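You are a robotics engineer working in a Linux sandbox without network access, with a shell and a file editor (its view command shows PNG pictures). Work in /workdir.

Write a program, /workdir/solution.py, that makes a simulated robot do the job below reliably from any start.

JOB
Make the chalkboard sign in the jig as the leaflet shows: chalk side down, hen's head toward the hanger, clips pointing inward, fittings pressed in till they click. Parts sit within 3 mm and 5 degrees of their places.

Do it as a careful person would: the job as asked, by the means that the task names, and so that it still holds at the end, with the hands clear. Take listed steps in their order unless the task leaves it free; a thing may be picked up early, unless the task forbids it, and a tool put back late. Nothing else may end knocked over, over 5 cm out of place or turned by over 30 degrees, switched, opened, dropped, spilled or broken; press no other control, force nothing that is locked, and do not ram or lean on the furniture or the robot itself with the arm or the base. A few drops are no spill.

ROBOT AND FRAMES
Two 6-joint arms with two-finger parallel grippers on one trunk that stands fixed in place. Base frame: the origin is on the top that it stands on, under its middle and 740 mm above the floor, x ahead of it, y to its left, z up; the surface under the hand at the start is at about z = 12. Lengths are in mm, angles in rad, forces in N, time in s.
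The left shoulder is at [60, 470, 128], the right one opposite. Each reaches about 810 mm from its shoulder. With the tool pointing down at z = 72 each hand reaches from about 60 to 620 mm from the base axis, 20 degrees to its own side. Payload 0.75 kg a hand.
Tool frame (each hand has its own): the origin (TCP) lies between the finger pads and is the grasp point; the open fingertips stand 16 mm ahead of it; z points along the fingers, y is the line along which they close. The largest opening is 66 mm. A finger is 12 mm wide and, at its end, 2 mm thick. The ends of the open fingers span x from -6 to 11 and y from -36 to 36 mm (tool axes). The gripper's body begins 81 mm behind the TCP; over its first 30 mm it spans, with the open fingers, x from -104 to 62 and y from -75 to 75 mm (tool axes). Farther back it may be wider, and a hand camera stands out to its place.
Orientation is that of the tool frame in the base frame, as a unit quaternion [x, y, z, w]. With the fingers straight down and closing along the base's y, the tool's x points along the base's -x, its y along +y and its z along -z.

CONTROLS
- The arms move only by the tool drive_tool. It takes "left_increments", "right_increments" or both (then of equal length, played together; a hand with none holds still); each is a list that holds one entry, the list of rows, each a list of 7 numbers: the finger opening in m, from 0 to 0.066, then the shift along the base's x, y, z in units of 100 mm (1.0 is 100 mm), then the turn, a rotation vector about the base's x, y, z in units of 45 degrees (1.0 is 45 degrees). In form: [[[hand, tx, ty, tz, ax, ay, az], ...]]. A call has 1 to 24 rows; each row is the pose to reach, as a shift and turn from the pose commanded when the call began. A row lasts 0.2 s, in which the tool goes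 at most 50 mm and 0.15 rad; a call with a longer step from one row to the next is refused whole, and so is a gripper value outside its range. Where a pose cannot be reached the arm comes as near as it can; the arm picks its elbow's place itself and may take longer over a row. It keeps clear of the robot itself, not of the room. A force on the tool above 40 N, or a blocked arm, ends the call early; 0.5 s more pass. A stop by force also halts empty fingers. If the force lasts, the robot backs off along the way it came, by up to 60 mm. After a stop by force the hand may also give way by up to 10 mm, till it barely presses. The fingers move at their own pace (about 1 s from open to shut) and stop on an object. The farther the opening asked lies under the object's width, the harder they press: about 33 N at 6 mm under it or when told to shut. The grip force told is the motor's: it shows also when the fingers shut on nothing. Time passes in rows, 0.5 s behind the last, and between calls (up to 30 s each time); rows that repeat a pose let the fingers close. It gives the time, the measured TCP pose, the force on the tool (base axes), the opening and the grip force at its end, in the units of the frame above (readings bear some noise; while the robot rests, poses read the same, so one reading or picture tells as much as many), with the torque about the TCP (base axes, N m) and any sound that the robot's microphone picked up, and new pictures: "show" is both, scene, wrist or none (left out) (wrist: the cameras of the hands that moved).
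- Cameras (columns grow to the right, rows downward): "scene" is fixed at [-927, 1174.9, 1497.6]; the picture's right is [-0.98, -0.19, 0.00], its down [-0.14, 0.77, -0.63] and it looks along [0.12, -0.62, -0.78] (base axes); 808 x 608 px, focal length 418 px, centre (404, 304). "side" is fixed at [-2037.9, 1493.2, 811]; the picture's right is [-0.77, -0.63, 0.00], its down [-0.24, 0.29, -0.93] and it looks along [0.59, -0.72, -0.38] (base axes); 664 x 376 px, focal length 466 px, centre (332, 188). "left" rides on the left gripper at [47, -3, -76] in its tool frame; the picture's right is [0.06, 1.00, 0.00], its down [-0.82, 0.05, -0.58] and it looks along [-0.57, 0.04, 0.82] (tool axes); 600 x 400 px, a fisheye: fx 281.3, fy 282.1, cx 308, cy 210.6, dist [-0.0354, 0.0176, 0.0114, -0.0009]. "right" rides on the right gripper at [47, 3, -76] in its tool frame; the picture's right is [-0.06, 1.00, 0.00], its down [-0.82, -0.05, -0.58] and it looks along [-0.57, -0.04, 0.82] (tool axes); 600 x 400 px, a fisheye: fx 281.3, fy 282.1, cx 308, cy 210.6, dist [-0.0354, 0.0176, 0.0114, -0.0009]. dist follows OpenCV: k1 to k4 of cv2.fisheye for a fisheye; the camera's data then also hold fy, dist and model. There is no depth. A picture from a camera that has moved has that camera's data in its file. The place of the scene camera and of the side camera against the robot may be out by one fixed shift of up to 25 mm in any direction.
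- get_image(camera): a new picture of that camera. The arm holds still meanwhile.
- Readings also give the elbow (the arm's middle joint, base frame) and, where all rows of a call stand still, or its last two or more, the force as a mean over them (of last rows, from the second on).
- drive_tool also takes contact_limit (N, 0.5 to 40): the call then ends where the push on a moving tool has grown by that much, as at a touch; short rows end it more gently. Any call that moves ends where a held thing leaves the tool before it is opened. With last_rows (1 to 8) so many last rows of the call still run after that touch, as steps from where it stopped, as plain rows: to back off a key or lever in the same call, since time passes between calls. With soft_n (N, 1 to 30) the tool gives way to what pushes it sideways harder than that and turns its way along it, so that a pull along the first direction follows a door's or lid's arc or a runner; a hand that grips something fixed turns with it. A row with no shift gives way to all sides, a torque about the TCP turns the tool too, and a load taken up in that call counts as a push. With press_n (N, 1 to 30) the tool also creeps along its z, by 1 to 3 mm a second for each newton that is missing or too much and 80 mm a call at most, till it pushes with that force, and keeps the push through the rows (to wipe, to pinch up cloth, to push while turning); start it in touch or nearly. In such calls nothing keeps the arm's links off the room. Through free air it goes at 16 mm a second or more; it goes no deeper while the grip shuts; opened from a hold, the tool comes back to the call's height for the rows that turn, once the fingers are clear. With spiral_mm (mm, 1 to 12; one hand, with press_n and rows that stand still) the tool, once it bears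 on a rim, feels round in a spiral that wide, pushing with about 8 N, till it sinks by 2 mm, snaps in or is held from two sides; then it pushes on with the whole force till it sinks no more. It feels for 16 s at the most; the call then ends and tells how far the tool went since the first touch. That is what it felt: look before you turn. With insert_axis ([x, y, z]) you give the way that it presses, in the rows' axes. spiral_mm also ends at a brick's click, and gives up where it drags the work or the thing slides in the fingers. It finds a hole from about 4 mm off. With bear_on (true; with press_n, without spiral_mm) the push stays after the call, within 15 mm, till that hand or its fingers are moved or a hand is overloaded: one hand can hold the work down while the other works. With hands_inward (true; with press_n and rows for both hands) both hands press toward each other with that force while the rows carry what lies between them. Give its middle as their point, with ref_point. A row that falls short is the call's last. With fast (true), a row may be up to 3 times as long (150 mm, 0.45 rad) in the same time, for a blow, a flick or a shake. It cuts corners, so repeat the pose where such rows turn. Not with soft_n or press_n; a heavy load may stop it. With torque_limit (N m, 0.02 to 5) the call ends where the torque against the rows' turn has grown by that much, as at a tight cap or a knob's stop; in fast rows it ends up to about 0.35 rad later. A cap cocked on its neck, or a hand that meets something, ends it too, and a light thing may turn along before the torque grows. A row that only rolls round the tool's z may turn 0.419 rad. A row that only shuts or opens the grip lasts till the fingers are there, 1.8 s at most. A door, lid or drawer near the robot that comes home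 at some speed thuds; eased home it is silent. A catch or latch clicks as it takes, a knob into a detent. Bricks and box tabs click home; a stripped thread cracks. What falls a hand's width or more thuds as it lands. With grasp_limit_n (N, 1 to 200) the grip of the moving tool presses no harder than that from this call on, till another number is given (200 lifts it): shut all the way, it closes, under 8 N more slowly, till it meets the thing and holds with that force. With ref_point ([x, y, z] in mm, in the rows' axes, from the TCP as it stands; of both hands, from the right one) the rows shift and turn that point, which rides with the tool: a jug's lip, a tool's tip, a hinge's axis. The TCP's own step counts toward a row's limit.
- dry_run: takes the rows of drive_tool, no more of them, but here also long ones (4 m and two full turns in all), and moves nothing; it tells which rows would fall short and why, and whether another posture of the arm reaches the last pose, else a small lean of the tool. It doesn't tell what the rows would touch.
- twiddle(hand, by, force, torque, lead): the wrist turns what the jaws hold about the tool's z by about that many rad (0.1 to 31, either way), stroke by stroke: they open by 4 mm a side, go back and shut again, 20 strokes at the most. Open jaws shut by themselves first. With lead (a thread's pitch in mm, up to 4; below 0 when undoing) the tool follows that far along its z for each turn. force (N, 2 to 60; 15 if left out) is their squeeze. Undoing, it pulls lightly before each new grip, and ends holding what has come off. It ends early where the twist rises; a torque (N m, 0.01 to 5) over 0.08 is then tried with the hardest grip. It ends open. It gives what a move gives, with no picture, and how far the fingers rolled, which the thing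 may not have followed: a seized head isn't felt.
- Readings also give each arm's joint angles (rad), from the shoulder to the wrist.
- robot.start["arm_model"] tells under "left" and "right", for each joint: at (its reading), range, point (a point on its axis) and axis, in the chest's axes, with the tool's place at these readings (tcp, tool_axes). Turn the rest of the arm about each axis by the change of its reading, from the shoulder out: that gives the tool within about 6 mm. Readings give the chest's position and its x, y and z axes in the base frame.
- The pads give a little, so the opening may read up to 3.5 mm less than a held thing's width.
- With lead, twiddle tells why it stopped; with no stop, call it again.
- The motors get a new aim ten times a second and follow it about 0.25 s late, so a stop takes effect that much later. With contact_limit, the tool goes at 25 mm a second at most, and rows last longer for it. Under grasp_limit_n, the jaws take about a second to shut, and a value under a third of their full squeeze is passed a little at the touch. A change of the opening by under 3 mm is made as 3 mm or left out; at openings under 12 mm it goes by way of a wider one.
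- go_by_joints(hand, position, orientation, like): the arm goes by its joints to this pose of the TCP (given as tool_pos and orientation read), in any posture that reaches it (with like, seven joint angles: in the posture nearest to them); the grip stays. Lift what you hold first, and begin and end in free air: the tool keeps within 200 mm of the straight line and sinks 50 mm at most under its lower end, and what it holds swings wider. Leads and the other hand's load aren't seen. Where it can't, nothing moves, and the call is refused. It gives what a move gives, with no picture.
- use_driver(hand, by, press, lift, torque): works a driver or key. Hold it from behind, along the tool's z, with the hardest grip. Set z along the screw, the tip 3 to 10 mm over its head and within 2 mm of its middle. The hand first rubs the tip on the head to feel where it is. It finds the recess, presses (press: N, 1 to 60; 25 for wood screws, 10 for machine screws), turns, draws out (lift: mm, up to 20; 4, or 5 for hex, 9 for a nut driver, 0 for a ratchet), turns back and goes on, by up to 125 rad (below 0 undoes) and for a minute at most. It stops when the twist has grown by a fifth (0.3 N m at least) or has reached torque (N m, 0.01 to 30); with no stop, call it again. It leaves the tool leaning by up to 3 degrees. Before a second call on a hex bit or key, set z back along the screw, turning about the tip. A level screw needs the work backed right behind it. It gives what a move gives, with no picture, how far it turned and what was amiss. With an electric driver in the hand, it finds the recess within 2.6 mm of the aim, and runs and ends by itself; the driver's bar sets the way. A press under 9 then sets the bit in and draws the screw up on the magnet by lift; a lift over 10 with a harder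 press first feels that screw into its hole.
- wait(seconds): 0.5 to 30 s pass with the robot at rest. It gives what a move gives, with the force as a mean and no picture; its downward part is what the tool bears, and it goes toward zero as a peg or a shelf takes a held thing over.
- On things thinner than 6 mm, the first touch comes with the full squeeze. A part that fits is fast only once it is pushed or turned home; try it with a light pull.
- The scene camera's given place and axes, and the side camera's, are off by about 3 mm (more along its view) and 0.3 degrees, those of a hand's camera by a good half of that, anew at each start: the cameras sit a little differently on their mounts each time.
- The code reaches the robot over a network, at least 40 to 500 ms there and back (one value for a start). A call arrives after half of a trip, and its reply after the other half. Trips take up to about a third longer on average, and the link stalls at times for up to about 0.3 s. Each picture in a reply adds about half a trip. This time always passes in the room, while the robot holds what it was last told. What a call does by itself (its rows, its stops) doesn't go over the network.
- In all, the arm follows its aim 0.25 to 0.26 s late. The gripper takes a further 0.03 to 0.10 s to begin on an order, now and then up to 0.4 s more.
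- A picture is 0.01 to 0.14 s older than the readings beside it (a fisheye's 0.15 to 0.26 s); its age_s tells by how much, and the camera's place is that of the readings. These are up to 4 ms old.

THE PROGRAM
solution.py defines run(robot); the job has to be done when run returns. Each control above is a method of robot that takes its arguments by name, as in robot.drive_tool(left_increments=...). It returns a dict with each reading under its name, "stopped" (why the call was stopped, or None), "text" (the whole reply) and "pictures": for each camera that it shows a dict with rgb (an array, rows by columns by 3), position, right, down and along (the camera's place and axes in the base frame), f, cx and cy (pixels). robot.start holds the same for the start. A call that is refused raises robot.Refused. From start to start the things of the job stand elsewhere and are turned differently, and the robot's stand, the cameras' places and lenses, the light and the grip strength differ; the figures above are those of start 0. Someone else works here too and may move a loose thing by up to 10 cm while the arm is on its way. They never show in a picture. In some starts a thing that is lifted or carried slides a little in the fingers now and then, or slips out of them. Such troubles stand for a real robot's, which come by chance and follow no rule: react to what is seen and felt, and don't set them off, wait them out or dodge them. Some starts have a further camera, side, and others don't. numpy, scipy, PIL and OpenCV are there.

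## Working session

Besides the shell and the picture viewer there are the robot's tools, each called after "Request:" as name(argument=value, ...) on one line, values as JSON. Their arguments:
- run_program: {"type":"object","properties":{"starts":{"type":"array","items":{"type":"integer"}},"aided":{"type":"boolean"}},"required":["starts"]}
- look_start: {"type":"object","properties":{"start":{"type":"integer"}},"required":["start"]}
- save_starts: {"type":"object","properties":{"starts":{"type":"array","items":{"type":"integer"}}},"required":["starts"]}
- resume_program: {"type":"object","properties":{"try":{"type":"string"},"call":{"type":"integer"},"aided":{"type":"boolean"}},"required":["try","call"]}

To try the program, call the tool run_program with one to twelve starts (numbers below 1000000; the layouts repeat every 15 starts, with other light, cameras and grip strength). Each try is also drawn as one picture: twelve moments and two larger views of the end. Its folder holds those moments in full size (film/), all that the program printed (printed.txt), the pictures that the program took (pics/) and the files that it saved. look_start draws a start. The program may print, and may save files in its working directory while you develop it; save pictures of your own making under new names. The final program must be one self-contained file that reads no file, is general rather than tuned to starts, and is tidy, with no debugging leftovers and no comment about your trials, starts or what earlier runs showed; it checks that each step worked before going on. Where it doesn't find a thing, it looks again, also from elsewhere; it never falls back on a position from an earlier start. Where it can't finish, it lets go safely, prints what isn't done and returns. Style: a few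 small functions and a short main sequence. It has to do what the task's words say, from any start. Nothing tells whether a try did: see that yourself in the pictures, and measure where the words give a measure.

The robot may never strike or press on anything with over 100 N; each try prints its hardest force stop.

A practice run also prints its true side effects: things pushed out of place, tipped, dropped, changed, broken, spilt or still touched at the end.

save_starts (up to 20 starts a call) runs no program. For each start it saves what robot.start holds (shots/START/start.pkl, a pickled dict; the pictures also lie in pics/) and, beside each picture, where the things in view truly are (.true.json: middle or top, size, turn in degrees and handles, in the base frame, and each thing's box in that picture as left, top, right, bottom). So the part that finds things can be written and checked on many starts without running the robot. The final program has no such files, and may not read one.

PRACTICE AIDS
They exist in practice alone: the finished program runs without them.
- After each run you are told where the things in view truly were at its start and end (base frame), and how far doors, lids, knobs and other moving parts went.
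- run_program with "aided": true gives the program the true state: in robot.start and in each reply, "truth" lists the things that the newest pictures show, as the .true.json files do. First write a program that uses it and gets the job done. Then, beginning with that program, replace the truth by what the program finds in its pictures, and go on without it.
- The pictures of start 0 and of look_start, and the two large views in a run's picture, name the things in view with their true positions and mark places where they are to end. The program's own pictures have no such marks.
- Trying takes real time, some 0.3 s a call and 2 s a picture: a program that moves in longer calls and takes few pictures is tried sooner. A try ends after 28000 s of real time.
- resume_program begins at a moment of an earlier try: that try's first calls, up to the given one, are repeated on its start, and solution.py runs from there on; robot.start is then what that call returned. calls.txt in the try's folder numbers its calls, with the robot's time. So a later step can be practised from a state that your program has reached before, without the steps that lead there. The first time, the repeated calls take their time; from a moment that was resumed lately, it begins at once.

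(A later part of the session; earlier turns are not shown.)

```bash
cd /workdir && cmp solution.py /tmp/final_A.py && wc -l solution.py && python3 -c "import solution; print('ok')" && free -m
```

```text
1771 solution.py
ok
               total        used        free      shared  buff/cache   available
Mem:            3984         472        3325          13         478        3512
Swap:              0           0           0
```

Request:
run_program(starts=[60,61,62,63,64,65,66,67,68,69,70,71])

```text
start 60: the program ran to its end; ended at 1720 s after 690 calls; force stops 0; side effects: none; picture: runs/046_start60/film.png
truly, at the start (base frame, mm): long rail middle [203.0, 437.0, 11.0], turned 91.0 degrees; short rail middle [560.0, 490.0, 11.0], turned -105.0 degrees; long rail middle [345.0, 469.0, 11.0], turned -78.0 degrees; hanger rail middle [465.0, 405.0, 11.0], turned -87.0 degrees; hen chalkboard middle [475.0, -185.0, 78.0], turned -90.0 degrees; bow tie joiner middle [168.0, 118.0, 11.0], turned 172.0 degrees; bow tie joiner middle [201.0, -307.0, 11.0], turned 153.0 degrees; bow tie joiner middle [102.0, -245.0, 11.0], turned 71.0 degrees; bow tie joiner middle [393.0, -370.0, 11.0], turned 75.0 degrees; retaining clip middle [170.0, -176.0, 7.0], turned 88.0 degrees; retaining clip middle [427.0, -246.0, 7.0], turned -25.0 degrees; retaining clip middle [425.0, -169.0, 7.0], turned -53.0 degrees; retaining clip middle [600.0, -115.0, 7.0], turned 79.0 degrees; picture hanger middle [491.0, -48.0, 11.0], turned -172.0 degrees; leaflet middle [634.0, 130.0, 133.0], turned -90.0 degrees; orange pumpkin slat middle [305.0, -413.0, 78.0], turned 0.0 degrees
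truly, at the end (base frame, mm): long rail middle [264.0, 130.0, 23.0], turned -90.0 degrees; short rail middle [349.0, 14.0, 23.0], turned 0.0 degrees; long rail middle [436.0, 130.0, 23.0], turned 90.0 degrees; hanger rail middle [350.0, 246.0, 23.0], turned 180.0 degrees; hen chalkboard middle [350.0, 131.0, 32.0], turned -90.0 degrees; bow tie joiner middle [266.0, 244.0, 35.0], turned -178.0 degrees; bow tie joiner middle [434.0, 244.0, 35.0], turned -88.0 degrees; bow tie joiner middle [433.0, 16.0, 35.0], turned 178.0 degrees; bow tie joiner middle [266.0, 16.0, 35.0], turned -90.0 degrees; retaining clip middle [274.0, 182.0, 36.0], turned -90.0 degrees; retaining clip middle [426.0, 182.0, 36.0], turned 90.0 degrees; retaining clip middle [274.0, 78.0, 36.0], turned -91.0 degrees; retaining clip middle [426.0, 78.0, 36.0], turned 89.0 degrees; picture hanger middle [350.0, 251.0, 35.0], turned 180.0 degrees; orange pumpkin slat middle [305.0, -495.0, 78.0], turned 0.0 degrees; cream pumpkin slat middle [305.0, -536.0, 78.0], turned 0.0 degrees

start 61: the program ran to its end; ended at 2134 s after 833 calls; force stops 3, the hardest at 40 N; side effects: none; picture: runs/046_start61/film.png
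truly, at the start (base frame, mm): long rail middle [172.0, 251.0, 11.0], turned 88.0 degrees; short rail middle [257.0, 324.0, 11.0], turned -102.0 degrees; long rail middle [401.0, 362.0, 11.0], turned -92.0 degrees; hanger rail middle [481.0, 297.0, 11.0], turned 94.0 degrees; hen chalkboard middle [475.0, -285.0, 78.0], turned -90.0 degrees; bow tie joiner middle [429.0, -226.0, 11.0], turned -67.0 degrees; bow tie joiner middle [433.0, -449.0, 11.0], turned 129.0 degrees; bow tie joiner middle [184.0, -20.0, 11.0], turned -64.0 degrees; bow tie joiner middle [599.0, -338.0, 11.0], turned -136.0 degrees; retaining clip middle [276.0, -463.0, 7.0], turned -176.0 degrees; retaining clip middle [108.0, -235.0, 7.0], turned 66.0 degrees; retaining clip middle [631.0, -239.0, 7.0], turned -141.0 degrees; retaining clip middle [109.0, -174.0, 7.0], turned 100.0 degrees; picture hanger middle [420.0, -304.0, 13.0], turned -16.0 degrees; leaflet middle [634.0, 30.0, 133.0], turned -90.0 degrees; orange pumpkin slat middle [305.0, -513.0, 78.0], turned 0.0 degrees
truly, at the end (base frame, mm): long rail middle [436.0, 30.0, 23.0], turned 90.0 degrees; short rail middle [350.0, -86.0, 23.0], turned 0.0 degrees; long rail middle [264.0, 30.0, 23.0], turned -90.0 degrees; hanger rail middle [349.0, 146.0, 23.0], turned -180.0 degrees; hen chalkboard middle [350.0, 30.0, 32.0], turned -90.0 degrees; bow tie joiner middle [266.0, -84.0, 35.0], turned 90.0 degrees; bow tie joiner middle [434.0, -85.0, 35.0], turned -178.0 degrees; bow tie joiner middle [265.0, 144.0, 35.0], turned -179.0 degrees; bow tie joiner middle [434.0, 144.0, 35.0], turned 91.0 degrees; retaining clip middle [274.0, 82.0, 36.0], turned -90.0 degrees; retaining clip middle [426.0, 82.0, 36.0], turned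 89.0 degrees; retaining clip middle [426.0, -22.0, 36.0], turned 90.0 degrees; retaining clip middle [274.0, -22.0, 36.0], turned -90.0 degrees; picture hanger middle [349.0, 151.0, 35.0], turned 0.0 degrees; orange pumpkin slat middle [305.0, -513.0, 78.0], turned 0.0 degrees; cream pumpkin slat middle [305.0, -554.0, 78.0], turned 0.0 degrees
Trying the long rail again: something is in the way of the left hand.
Trying the short rail again: something is in the way of the left hand.
Trying the short rail again: something is in the way of the left hand.
Trying the joiner again: the right arm was stopped (stopped in row 5 (right hand): the force on the tool passed its limit at 40 N (the readings are from after the stop); the commanded pose is now the measured one).
Trying the joiner again: the right arm was stopped (stopped in row 7 (right hand): the force on the tool passed its limit at 40 N (the readings are from after the stop); the commanded pose is now the measured one).
Trying the long rail again: something is in the way of the left hand.
Trying the short rail again: the right arm was stopped (stopped in row 2 (right hand): the force on the tool passed its limit at 40 N (the readings are from after the stop); the commanded pose is now the measured one).

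start 62: the program ran to its end; ended at 2200 s after 867 calls; force stops 0; side effects: none; picture: runs/046_start62/film.png
truly, at the start (base frame, mm): long rail middle [248.0, 367.0, 11.0], turned -88.0 degrees; short rail middle [78.0, 216.0, 11.0], turned 138.0 degrees; long rail middle [344.0, 341.0, 11.0], turned -80.0 degrees; hanger rail middle [593.0, 361.0, 11.0], turned 3.0 degrees; hen chalkboard middle [475.0, -285.0, 78.0], turned -90.0 degrees; bow tie joiner middle [409.0, -146.0, 9.0], turned 127.0 degrees; bow tie joiner middle [322.0, -424.0, 11.0], turned 140.0 degrees; bow tie joiner middle [195.0, -282.0, 11.0], turned 35.0 degrees; retaining clip middle [282.0, -136.0, 7.0], turned -65.0 degrees; retaining clip middle [184.0, -44.0, 7.0], turned 42.0 degrees; retaining clip middle [241.0, -449.0, 16.0], turned 3.0 degrees; picture hanger middle [484.0, -150.0, 11.0], turned -132.0 degrees; leaflet middle [619.0, 59.0, 133.0], turned -88.0 degrees; orange pumpkin slat middle [305.0, -513.0, 78.0], turned 0.0 degrees; cream pumpkin slat middle [305.0, -554.0, 78.0], turned 0.0 degrees; orange pumpkin slat middle [305.0, -595.0, 78.0], turned 0.0 degrees
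truly, at the end (base frame, mm): long rail middle [436.0, 30.0, 27.0], turned 90.0 degrees; short rail middle [350.0, -86.0, 27.0], turned 0.0 degrees; long rail middle [263.0, 30.0, 28.0], turned -91.0 degrees; hanger rail middle [350.0, 146.0, 24.0], turned 180.0 degrees; hen chalkboard middle [350.0, 29.0, 37.0], turned -89.0 degrees; bow tie joiner middle [262.0, -83.0, 45.0], turned 89.0 degrees; bow tie joiner middle [434.0, 144.0, 35.0], turned -90.0 degrees; bow tie joiner middle [434.0, -84.0, 42.0], turned -1.0 degrees; bow tie joiner middle [266.0, 144.0, 36.0], turned -180.0 degrees; retaining clip middle [426.0, -22.0, 41.0], turned 90.0 degrees; retaining clip middle [271.0, -21.0, 43.0], turned -91.0 degrees; retaining clip middle [273.0, 82.0, 39.0], turned -91.0 degrees; retaining clip middle [426.0, 82.0, 38.0], turned 89.0 degrees; picture hanger middle [351.0, 151.0, 35.0], turned 0.0 degrees; orange pumpkin slat middle [305.0, -513.0, 78.0], turned 0.0 degrees; cream pumpkin slat middle [305.0, -554.0, 78.0], turned 0.0 degrees
Trying the long rail again: the long rail is not where it was.
Trying the joiner again: something is in the way of the right hand.
Trying the clip again: the left arm was stopped (stopped in row 5 (left hand): the held thing left the tool; the commanded pose is now the measured one).
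Trying the hanger again: the right arm was stopped (stopped in row 7 (right hand): the held thing left the tool; the commanded pose is now the measured one).

start 63: the program ran to its end; ended at 1903 s after 696 calls; force stops 0; side effects: none; picture: runs/046_start63/film.png
truly, at the start (base frame, mm): long rail middle [46.0, 234.0, 11.0], turned 57.0 degrees; short rail middle [237.0, 401.0, 11.0], turned 86.0 degrees; long rail middle [331.0, 379.0, 11.0], turned -89.0 degrees; hanger rail middle [507.0, 340.0, 11.0], turned 12.0 degrees; hen chalkboard middle [425.0, -285.0, 78.0], turned -90.0 degrees; bow tie joiner middle [340.0, -142.0, 15.0], turned -114.0 degrees; bow tie joiner middle [90.0, -300.0, 11.0], turned 42.0 degrees; bow tie joiner middle [472.0, -324.0, 11.0], turned -29.0 degrees; bow tie joiner middle [132.0, -20.0, 11.0], turned -140.0 degrees; retaining clip middle [562.0, -263.0, 7.0], turned -76.0 degrees; retaining clip middle [366.0, -365.0, 7.0], turned -156.0 degrees; retaining clip middle [490.0, -202.0, 7.0], turned 81.0 degrees; retaining clip middle [155.0, -350.0, 7.0], turned 76.0 degrees; leaflet middle [566.0, 44.0, 133.0], turned -87.0 degrees; orange pumpkin slat middle [255.0, -513.0, 78.0], turned 0.0 degrees; cream pumpkin slat middle [255.0, -554.0, 78.0], turned 0.0 degrees
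truly, at the end (base frame, mm): long rail middle [386.0, 30.0, 23.0], turned 90.0 degrees; short rail middle [300.0, -86.0, 23.0], turned 0.0 degrees; long rail middle [214.0, 31.0, 23.0], turned -90.0 degrees; hanger rail middle [300.0, 146.0, 23.0], turned 180.0 degrees; hen chalkboard middle [299.0, 31.0, 32.0], turned -90.0 degrees; bow tie joiner middle [384.0, 144.0, 35.0], turned 90.0 degrees; bow tie joiner middle [384.0, -84.0, 35.0], turned 1.0 degrees; bow tie joiner middle [216.0, -83.0, 35.0], turned 91.0 degrees; bow tie joiner middle [216.0, 144.0, 35.0], turned 0.0 degrees; retaining clip middle [224.0, -22.0, 36.0], turned -91.0 degrees; retaining clip middle [376.0, -22.0, 36.0], turned 90.0 degrees; retaining clip middle [376.0, 82.0, 36.0], turned 90.0 degrees; retaining clip middle [224.0, 82.0, 36.0], turned -90.0 degrees; picture hanger middle [300.0, 151.0, 35.0], turned 0.0 degrees; orange pumpkin slat middle [255.0, -513.0, 78.0], turned 0.0 degrees; cream pumpkin slat middle [255.0, -554.0, 78.0], turned 0.0 degrees
Trying the short rail again: the short rail is not where it was.

start 64: the program ran to its end; ended at 1628 s after 626 calls; force stops 0; side effects: none; picture: runs/046_start64/film.png
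truly, at the start (base frame, mm): long rail middle [276.0, 380.0, 11.0], turned 103.0 degrees; short rail middle [77.0, 228.0, 11.0], turned 133.0 degrees; long rail middle [399.0, 380.0, 11.0], turned -90.0 degrees; hanger rail middle [528.0, 387.0, 11.0], turned -67.0 degrees; hen chalkboard middle [475.0, -285.0, 78.0], turned -90.0 degrees; bow tie joiner middle [183.0, -161.0, 11.0], turned 100.0 degrees; bow tie joiner middle [92.0, -86.0, 11.0], turned -69.0 degrees; bow tie joiner middle [407.0, -135.0, 11.0], turned -56.0 degrees; bow tie joiner middle [81.0, -209.0, 11.0], turned -174.0 degrees; retaining clip middle [345.0, -132.0, 7.0], turned -123.0 degrees; retaining clip middle [665.0, -217.0, 7.0], turned -92.0 degrees; picture hanger middle [111.0, -11.0, 11.0], turned -137.0 degrees; leaflet middle [615.0, 43.0, 133.0], turned -90.0 degrees; orange pumpkin slat middle [305.0, -513.0, 78.0], turned 0.0 degrees
truly, at the end (base frame, mm): long rail middle [436.0, 29.0, 23.0], turned 90.0 degrees; short rail middle [349.0, -86.0, 23.0], turned 0.0 degrees; long rail middle [264.0, 30.0, 23.0], turned -90.0 degrees; hanger rail middle [349.0, 146.0, 23.0], turned 180.0 degrees; hen chalkboard middle [350.0, 30.0, 32.0], turned -90.0 degrees; bow tie joiner middle [434.0, 143.0, 35.0], turned 90.0 degrees; bow tie joiner middle [265.0, 144.0, 35.0], turned -179.0 degrees; bow tie joiner middle [433.0, -85.0, 35.0], turned -2.0 degrees; bow tie joiner middle [266.0, -84.0, 35.0], turned -92.0 degrees; retaining clip middle [274.0, 82.0, 36.0], turned -91.0 degrees; retaining clip middle [274.0, -22.0, 36.0], turned -91.0 degrees; retaining clip middle [426.0, -23.0, 36.0], turned 90.0 degrees; retaining clip middle [426.0, 81.0, 36.0], turned 89.0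 degrees; picture hanger middle [349.0, 151.0, 35.0], turned -180.0 degrees; orange pumpkin slat middle [305.0, -513.0, 78.0], turned 0.0 degrees; cream pumpkin slat middle [305.0, -554.0, 78.0], turned 0.0 degrees
Trying the short rail again: something is in the way of the left hand.
Trying the short rail again: something is in the way of the left hand.

start 65: the program ran to its end; ended at 1818 s after 695 calls; force stops 0; side effects: none; picture: runs/046_start65/film.png
truly, at the start (base frame, mm): long rail middle [127.0, 269.0, 11.0], turned -137.0 degrees; short rail middle [306.0, 310.0, 11.0], turned -91.0 degrees; long rail middle [387.0, 356.0, 11.0], turned -95.0 degrees; hanger rail middle [509.0, 378.0, 11.0], turned -81.0 degrees; hen chalkboard middle [475.0, -285.0, 78.0], turned -90.0 degrees; bow tie joiner middle [502.0, 7.0, 9.0], turned -110.0 degrees; bow tie joiner middle [205.0, 62.0, 11.0], turned 154.0 degrees; bow tie joiner middle [551.0, -240.0, 11.0], turned 39.0 degrees; bow tie joiner middle [116.0, 10.0, 11.0], turned 73.0 degrees; retaining clip middle [179.0, -106.0, 7.0], turned 120.0 degrees; retaining clip middle [409.0, -461.0, 7.0], turned 97.0 degrees; retaining clip middle [444.0, -221.0, 8.0], turned -21.0 degrees; retaining clip middle [124.0, -92.0, 7.0], turned -108.0 degrees; picture hanger middle [209.0, -425.0, 11.0], turned -12.0 degrees; leaflet middle [624.0, 28.0, 133.0], turned -92.0 degrees
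truly, at the end (base frame, mm): long rail middle [264.0, 30.0, 23.0], turned -90.0 degrees; short rail middle [350.0, -86.0, 23.0], turned 0.0 degrees; long rail middle [436.0, 29.0, 23.0], turned 90.0 degrees; hanger rail middle [350.0, 146.0, 23.0], turned 180.0 degrees; hen chalkboard middle [350.0, 31.0, 32.0], turned -90.0 degrees; bow tie joiner middle [434.0, 143.0, 35.0], turned -89.0 degrees; bow tie joiner middle [266.0, -84.0, 35.0], turned -91.0 degrees; bow tie joiner middle [434.0, -84.0, 35.0], turned -180.0 degrees; bow tie joiner middle [266.0, 144.0, 35.0], turned 1.0 degrees; retaining clip middle [274.0, -22.0, 36.0], turned -91.0 degrees; retaining clip middle [274.0, 82.0, 36.0], turned -89.0 degrees; retaining clip middle [426.0, -23.0, 36.0], turned 90.0 degrees; retaining clip middle [426.0, 82.0, 36.0], turned 89.0 degrees; picture hanger middle [350.0, 151.0, 35.0], turned 0.0 degrees; orange pumpkin slat middle [305.0, -513.0, 78.0], turned 0.0 degrees; cream pumpkin slat middle [305.0, -554.0, 78.0], turned 0.0 degrees
Trying the hanger again: the fingers do not get round the hanger.
Trying the hanger again: the fingers do not get round the hanger.
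Trying the hanger again: the fingers do not get round the hanger.
Trying the hanger again: the fingers do not get round the hanger.

start 66: the program ran to its end; ended at 1818 s after 688 calls; force stops 0; side effects: none; picture: runs/046_start66/film.png
truly, at the start (base frame, mm): long rail middle [211.0, 491.0, 11.0], turned -96.0 degrees; short rail middle [300.0, 436.0, 11.0], turned -82.0 degrees; long rail middle [390.0, 439.0, 11.0], turned -88.0 degrees; hanger rail middle [570.0, 495.0, 11.0], turned 123.0 degrees; hen chalkboard middle [475.0, -185.0, 78.0], turned -90.0 degrees; bow tie joiner middle [119.0, 22.0, 11.0], turned -143.0 degrees; bow tie joiner middle [418.0, -223.0, 11.0], turned 0.0 degrees; bow tie joiner middle [424.0, -135.0, 11.0], turned 139.0 degrees; bow tie joiner middle [346.0, -330.0, 7.0], turned 115.0 degrees; retaining clip middle [64.0, -183.0, 7.0], turned -104.0 degrees; retaining clip middle [544.0, -100.0, 7.0], turned 108.0 degrees; retaining clip middle [112.0, -221.0, 7.0], turned 66.0 degrees; retaining clip middle [136.0, -324.0, 7.0], turned 132.0 degrees; leaflet middle [599.0, 152.0, 133.0], turned -87.0 degrees; orange pumpkin slat middle [305.0, -413.0, 78.0], turned 0.0 degrees; cream pumpkin slat middle [305.0, -454.0, 78.0], turned 0.0 degrees
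truly, at the end (base frame, mm): long rail middle [264.0, 130.0, 23.0], turned -90.0 degrees; short rail middle [350.0, 14.0, 23.0], turned 0.0 degrees; long rail middle [436.0, 130.0, 23.0], turned 90.0 degrees; hanger rail middle [349.0, 246.0, 23.0], turned -180.0 degrees; hen chalkboard middle [349.0, 131.0, 32.0], turned -90.0 degrees; bow tie joiner middle [265.0, 243.0, 35.0], turned 179.0 degrees; bow tie joiner middle [266.0, 16.0, 35.0], turned 89.0 degrees; bow tie joiner middle [434.0, 16.0, 35.0], turned -180.0 degrees; bow tie joiner middle [434.0, 244.0, 35.0], turned -89.0 degrees; retaining clip middle [426.0, 78.0, 36.0], turned 90.0 degrees; retaining clip middle [274.0, 78.0, 36.0], turned -90.0 degrees; picture hanger middle [349.0, 251.0, 35.0], turned -180.0 degrees; orange pumpkin slat middle [305.0, -495.0, 78.0], turned 0.0 degrees; cream pumpkin slat middle [305.0, -536.0, 78.0], turned 0.0 degrees; cream pumpkin slat middle [305.0, -454.0, 78.0], turned 0.0 degrees; orange pumpkin slat middle [305.0, -577.0, 78.0], turned 0.0 degrees
Trying the long rail again: the fingers did not shut on the long rail as they should.
Trying the joiner again: something is in the way of the right hand.
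Trying the joiner again: something is in the way of the right hand.

start 67: the program ran to its end; ended at 1809 s after 688 calls; force stops 0; side effects: none; picture: runs/046_start67/film.png
truly, at the start (base frame, mm): long rail middle [120.0, 34.0, 11.0], turned -88.0 degrees; short rail middle [248.0, 318.0, 11.0], turned 80.0 degrees; long rail middle [345.0, 372.0, 11.0], turned -85.0 degrees; hanger rail middle [456.0, 381.0, 11.0], turned -64.0 degrees; hen chalkboard middle [475.0, -285.0, 78.0], turned -90.0 degrees; bow tie joiner middle [200.0, -165.0, 9.0], turned -158.0 degrees; bow tie joiner middle [564.0, -221.0, 11.0], turned -175.0 degrees; bow tie joiner middle [201.0, -422.0, 11.0], turned 6.0 degrees; retaining clip middle [189.0, -38.0, 7.0], turned -115.0 degrees; retaining clip middle [216.0, -453.0, 7.0], turned 35.0 degrees; retaining clip middle [526.0, -109.0, 7.0], turned -69.0 degrees; picture hanger middle [424.0, -202.0, 11.0], turned 128.0 degrees; leaflet middle [634.0, 30.0, 133.0], turned -90.0 degrees; orange pumpkin slat middle [305.0, -513.0, 78.0], turned 0.0 degrees; cream pumpkin slat middle [305.0, -554.0, 78.0], turned 0.0 degrees
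truly, at the end (base frame, mm): long rail middle [264.0, 30.0, 23.0], turned -90.0 degrees; short rail middle [350.0, -86.0, 23.0], turned 0.0 degrees; long rail middle [436.0, 29.0, 23.0], turned 90.0 degrees; hanger rail middle [349.0, 146.0, 23.0], turned 180.0 degrees; hen chalkboard middle [349.0, 31.0, 32.0], turned -90.0 degrees; bow tie joiner middle [266.0, -84.0, 35.0], turned 89.0 degrees; bow tie joiner middle [434.0, -85.0, 35.0], turned 0.0 degrees; bow tie joiner middle [434.0, 143.0, 35.0], turned -89.0 degrees; bow tie joiner middle [265.0, 144.0, 35.0], turned -179.0 degrees; retaining clip middle [274.0, 82.0, 36.0], turned -90.0 degrees; retaining clip middle [426.0, 81.0, 36.0], turned 90.0 degrees; retaining clip middle [426.0, -23.0, 36.0], turned 90.0 degrees; retaining clip middle [274.0, -22.0, 36.0], turned -90.0 degrees; picture hanger middle [349.0, 151.0, 35.0], turned 180.0 degrees; orange pumpkin slat middle [305.0, -513.0, 78.0], turned 0.0 degrees; cream pumpkin slat middle [305.0, -554.0, 78.0], turned 0.0 degrees

start 68: the program ran to its end; ended at 2229 s after 757 calls; force stops 0; side effects: none; picture: runs/046_start68/film.png
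truly, at the start (base frame, mm): long rail middle [205.0, 519.0, 11.0], turned -88.0 degrees; short rail middle [359.0, 516.0, 11.0], turned -98.0 degrees; long rail middle [511.0, 547.0, 11.0], turned -61.0 degrees; hanger rail middle [6.0, 249.0, 11.0], turned 66.0 degrees; hen chalkboard middle [425.0, -135.0, 78.0], turned -90.0 degrees; bow tie joiner middle [51.0, -115.0, 11.0], turned -102.0 degrees; bow tie joiner middle [154.0, 18.0, 11.0], turned -21.0 degrees; bow tie joiner middle [386.0, -25.0, 11.0], turned 86.0 degrees; bow tie joiner middle [64.0, -331.0, 11.0], turned -10.0 degrees; retaining clip middle [122.0, 175.0, 7.0], turned -95.0 degrees; retaining clip middle [420.0, -296.0, 7.0], turned -169.0 degrees; retaining clip middle [380.0, -169.0, 7.0], turned 4.0 degrees; picture hanger middle [503.0, -247.0, 11.0], turned -145.0 degrees; threaded post middle [375.0, -500.0, 83.0], turned -90.0 degrees; orange pumpkin slat middle [256.0, -451.0, 78.0], turned 0.0 degrees; cream pumpkin slat middle [255.0, -486.0, 78.0], turned 0.0 degrees
truly, at the end (base frame, mm): long rail middle [214.0, 180.0, 23.0], turned -90.0 degrees; short rail middle [299.0, 64.0, 23.0], turned 0.0 degrees; long rail middle [386.0, 180.0, 23.0], turned 90.0 degrees; hanger rail middle [299.0, 296.0, 23.0], turned 180.0 degrees; hen chalkboard middle [299.0, 181.0, 32.0], turned -90.0 degrees; bow tie joiner middle [215.0, 294.0, 35.0], turned 0.0 degrees; bow tie joiner middle [383.0, 66.0, 35.0], turned -1.0 degrees; bow tie joiner middle [383.0, 294.0, 35.0], turned 90.0 degrees; retaining clip middle [376.0, 232.0, 36.0], turned 90.0 degrees; retaining clip middle [224.0, 232.0, 36.0], turned -90.0 degrees; picture hanger middle [299.0, 301.0, 35.0], turned 0.0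 degrees; threaded post middle [375.0, -500.0, 83.0], turned -90.0 degrees; cream pumpkin slat middle [255.0, -486.0, 78.0], turned 0.0 degrees; orange pumpkin slat middle [255.0, -527.0, 78.0], turned 0.0 degrees; orange pumpkin slat middle [256.0, -451.0, 78.0], turned 0.0 degrees; cream pumpkin slat middle [255.0, -404.0, 78.0], turned 0.0 degrees
Trying the hanger rail again: the hanger rail is not where it was.

start 69: the program ran to its end; ended at 2045 s after 778 calls; force stops 0; side effects: none; picture: runs/046_start69/film.png
truly, at the start (base frame, mm): long rail middle [59.0, 222.0, 11.0], turned 64.0 degrees; short rail middle [223.0, 301.0, 11.0], turned -110.0 degrees; long rail middle [387.0, 355.0, 11.0], turned -90.0 degrees; hanger rail middle [444.0, 305.0, 11.0], turned -91.0 degrees; hen chalkboard middle [475.0, -285.0, 78.0], turned -90.0 degrees; bow tie joiner middle [212.0, -141.0, 11.0], turned -53.0 degrees; bow tie joiner middle [118.0, -280.0, 11.0], turned 77.0 degrees; bow tie joiner middle [392.0, -427.0, 13.0], turned -138.0 degrees; bow tie joiner middle [191.0, -402.0, 11.0], turned -120.0 degrees; retaining clip middle [276.0, -141.0, 7.0], turned 160.0 degrees; retaining clip middle [455.0, -157.0, 12.0], turned -150.0 degrees; retaining clip middle [413.0, -275.0, 7.0], turned 147.0 degrees; picture hanger middle [270.0, -463.0, 11.0], turned -43.0 degrees; leaflet middle [593.0, 81.0, 133.0], turned -92.0 degrees; orange pumpkin slat middle [305.0, -513.0, 78.0], turned 0.0 degrees; cream pumpkin slat middle [305.0, -554.0, 78.0], turned 0.0 degrees
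truly, at the end (base frame, mm): long rail middle [264.0, 30.0, 23.0], turned -90.0 degrees; short rail middle [350.0, -86.0, 23.0], turned 0.0 degrees; long rail middle [436.0, 29.0, 23.0], turned 90.0 degrees; hanger rail middle [349.0, 146.0, 23.0], turned 180.0 degrees; hen chalkboard middle [350.0, 30.0, 32.0], turned -90.0 degrees; bow tie joiner middle [265.0, -84.0, 35.0], turned 91.0 degrees; bow tie joiner middle [265.0, 144.0, 35.0], turned 179.0 degrees; bow tie joiner middle [434.0, 143.0, 35.0], turned 89.0 degrees; bow tie joiner middle [434.0, -85.0, 35.0], turned -2.0 degrees; retaining clip middle [274.0, 82.0, 36.0], turned -90.0 degrees; retaining clip middle [426.0, -23.0, 36.0], turned 90.0 degrees; retaining clip middle [426.0, 81.0, 36.0], turned 89.0 degrees; retaining clip middle [274.0, -22.0, 36.0], turned -90.0 degrees; picture hanger middle [349.0, 151.0, 35.0], turned 179.0 degrees; orange pumpkin slat middle [305.0, -513.0, 78.0], turned 0.0 degrees; cream pumpkin slat middle [305.0, -554.0, 78.0], turned 0.0 degrees

start 70: the program ran to its end; ended at 2759 s after 910 calls; force stops 1, the hardest at 47 N; side effects: none; picture: runs/046_start70/film.png
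truly, at the start (base frame, mm): long rail middle [200.0, 239.0, 11.0], turned 74.0 degrees; short rail middle [306.0, 386.0, 11.0], turned -96.0 degrees; long rail middle [377.0, 377.0, 11.0], turned -91.0 degrees; hanger rail middle [502.0, 350.0, 11.0], turned 70.0 degrees; hen chalkboard middle [475.0, -285.0, 78.0], turned -90.0 degrees; bow tie joiner middle [422.0, -175.0, 11.0], turned -155.0 degrees; bow tie joiner middle [87.0, -187.0, 11.0], turned 78.0 degrees; bow tie joiner middle [363.0, -435.0, 11.0], turned 25.0 degrees; bow tie joiner middle [432.0, -377.0, 11.0], turned -45.0 degrees; retaining clip middle [107.0, -331.0, 7.0], turned 146.0 degrees; retaining clip middle [499.0, -25.0, 7.0], turned 72.0 degrees; retaining clip middle [609.0, -366.0, 7.0], turned -109.0 degrees; retaining clip middle [138.0, -132.0, 7.0], turned 71.0 degrees; picture hanger middle [210.0, -473.0, 11.0], turned 112.0 degrees; leaflet middle [630.0, 14.0, 133.0], turned -90.0 degrees; orange pumpkin slat middle [305.0, -513.0, 78.0], turned 0.0 degrees
truly, at the end (base frame, mm): long rail middle [264.0, 31.0, 23.0], turned -90.0 degrees; short rail middle [350.0, -86.0, 23.0], turned 0.0 degrees; long rail middle [436.0, 30.0, 23.0], turned 90.0 degrees; hanger rail middle [349.0, 146.0, 23.0], turned 180.0 degrees; hen chalkboard middle [349.0, 31.0, 32.0], turned -90.0 degrees; bow tie joiner middle [265.0, 144.0, 35.0], turned 0.0 degrees; bow tie joiner middle [434.0, -84.0, 35.0], turned -1.0 degrees; bow tie joiner middle [266.0, -83.0, 35.0], turned -90.0 degrees; bow tie joiner middle [433.0, 144.0, 35.0], turned 90.0 degrees; retaining clip middle [274.0, 83.0, 36.0], turned -90.0 degrees; retaining clip middle [426.0, 82.0, 36.0], turned 90.0 degrees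; retaining clip middle [426.0, -22.0, 36.0], turned 90.0 degrees; retaining clip middle [274.0, -21.0, 36.0], turned -90.0 degrees; picture hanger middle [349.0, 151.0, 35.0], turned -180.0 degrees; orange pumpkin slat middle [305.0, -513.0, 78.0], turned 0.0 degrees; cream pumpkin slat middle [305.0, -554.0, 78.0], turned 0.0 degrees
Trying the hanger again: the fingers did not shut on the hanger as they should.
Trying the hanger again: the fingers do not get round the hanger.
Trying the hanger again: the fingers do not get round the hanger.
Trying the hanger again: the right arm was stopped (stopped in row 6 (right hand): the force on the tool passed its limit at 47 N (the readings are from after the stop); the commanded pose is now the measured one).
Trying the hanger again: the fingers do not get round the hanger.
Trying the hanger again: the fingers do not get round the hanger.

start 71: the program ran to its end; ended at 2290 s after 878 calls; force stops 0; side effects: none; picture: runs/046_start71/film.png
truly, at the start (base frame, mm): long rail middle [280.0, 399.0, 11.0], turned -110.0 degrees; short rail middle [108.0, 241.0, 11.0], turned 95.0 degrees; long rail middle [393.0, 339.0, 11.0], turned -89.0 degrees; hanger rail middle [560.0, 317.0, 11.0], turned -128.0 degrees; hen chalkboard middle [475.0, -285.0, 78.0], turned -90.0 degrees; bow tie joiner middle [165.0, -276.0, 11.0], turned 85.0 degrees; bow tie joiner middle [304.0, -445.0, 11.0], turned 154.0 degrees; bow tie joiner middle [205.0, -27.0, 11.0], turned -113.0 degrees; bow tie joiner middle [479.0, -462.0, 11.0], turned -12.0 degrees; retaining clip middle [445.0, -160.0, 7.0], turned -19.0 degrees; retaining clip middle [439.0, -201.0, 7.0], turned 54.0 degrees; retaining clip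 middle [446.0, -404.0, 7.0], turned -65.0 degrees; retaining clip middle [133.0, -337.0, 7.0], turned 148.0 degrees; picture hanger middle [376.0, -285.0, 17.0], turned -90.0 degrees; leaflet middle [609.0, -67.0, 133.0], turned -89.0 degrees; orange pumpkin slat middle [305.0, -513.0, 78.0], turned 0.0 degrees
truly, at the end (base frame, mm): long rail middle [264.0, 30.0, 23.0], turned -90.0 degrees; short rail middle [349.0, -86.0, 23.0], turned 0.0 degrees; long rail middle [436.0, 29.0, 23.0], turned 90.0 degrees; hanger rail middle [349.0, 146.0, 23.0], turned 180.0 degrees; hen chalkboard middle [350.0, 30.0, 32.0], turned -90.0 degrees; bow tie joiner middle [265.0, -84.0, 35.0], turned 88.0 degrees; bow tie joiner middle [433.0, -85.0, 35.0], turned 179.0 degrees; bow tie joiner middle [265.0, 144.0, 35.0], turned 0.0 degrees; bow tie joiner middle [434.0, 143.0, 35.0], turned -89.0 degrees; retaining clip middle [274.0, 82.0, 36.0], turned -90.0 degrees; retaining clip middle [426.0, 81.0, 36.0], turned 89.0 degrees; retaining clip middle [274.0, -22.0, 36.0], turned -91.0 degrees; retaining clip middle [426.0, -23.0, 36.0], turned 90.0 degrees; picture hanger middle [349.0, 151.0, 35.0], turned 0.0 degrees; orange pumpkin slat middle [305.0, -513.0, 78.0], turned 0.0 degrees; cream pumpkin slat middle [305.0, -554.0, 78.0], turned 0.0 degrees
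Looking again, as the hen is not in sight.
Looking again, as the hen is not in sight.
Trying the short rail again: something is in the way of the right hand.
```

```bash
cd /workdir && for s in 60 61 62 63 64 65 66 67 68 69 70 71; do echo "== $s"; cat runs/046_start$s/printed.txt | cut -c1-200; done; ls runs/046_start62 runs/046_start62/film; head -5 runs/046_start62/calls.txt
```

```text
== 60
== 61
Trying the long rail again: something is in the way of the left hand.
Trying the short rail again: something is in the way of the left hand.
Trying the short rail again: something is in the way of the left hand.
Trying the joiner again: the right arm was stopped (stopped in row 5 (right hand): the force on the tool passed its limit at 40 N (the readings are from after the stop); the commanded pose is now the 
Trying the joiner again: the right arm was stopped (stopped in row 7 (right hand): the force on the tool passed its limit at 40 N (the readings are from after the stop); the commanded pose is now the 
Trying the long rail again: something is in the way of the left hand.
Trying the short rail again: the right arm was stopped (stopped in row 2 (right hand): the force on the tool passed its limit at 40 N (the readings are from after the stop); the commanded pose is now 
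== 62
Trying the long rail again: the long rail is not where it was.
Trying the joiner again: something is in the way of the right hand.
Trying the clip again: the left arm was stopped (stopped in row 5 (left hand): the held thing left the tool; the commanded pose is now the measured one).
Trying the hanger again: the right arm was stopped (stopped in row 7 (right hand): the held thing left the tool; the commanded pose is now the measured one).
== 63
Trying the short rail again: the short rail is not where it was.
== 64
Trying the short rail again: something is in the way of the left hand.
Trying the short rail again: something is in the way of the left hand.
== 65
Trying the hanger again: the fingers do not get round the hanger.
Trying the hanger again: the fingers do not get round the hanger.
Trying the hanger again: the fingers do not get round the hanger.
Trying the hanger again: the fingers do not get round the hanger.
== 66
Trying the long rail again: the fingers did not shut on the long rail as they should.
Trying the joiner again: something is in the way of the right hand.
Trying the joiner again: something is in the way of the right hand.
== 67
== 68
Trying the hanger rail again: the hanger rail is not where it was.
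== 69
== 70
Trying the hanger again: the fingers did not shut on the hanger as they should.
Trying the hanger again: the fingers do not get round the hanger.
Trying the hanger again: the fingers do not get round the hanger.
Trying the hanger again: the right arm was stopped (stopped in row 6 (right hand): the force on the tool passed its limit at 47 N (the readings are from after the stop); the commanded pose is now the 
Trying the hanger again: the fingers do not get round the hanger.
Trying the hanger again: the fingers do not get round the hanger.
== 71
Looking again, as the hen is not in sight.
Looking again, as the hen is not in sight.
Trying the short rail again: something is in the way of the right hand.
runs/046_start62:
calls.txt
film
film.png
pics
printed.txt
solution.py

runs/046_start62/film:
00_0s.png
01_52s.png
02_106s.png
03_204s.png
04_328s.png
05_511s.png
06_793s.png
07_978s.png
08_1206s.png
09_1486s.png
10_1851s.png
11_2200s.png
1 3.6 s drive_tool
2 9.1 s drive_tool
3 9.2 s get_image
4 11.7 s drive_tool
5 11.8 s get_image
```

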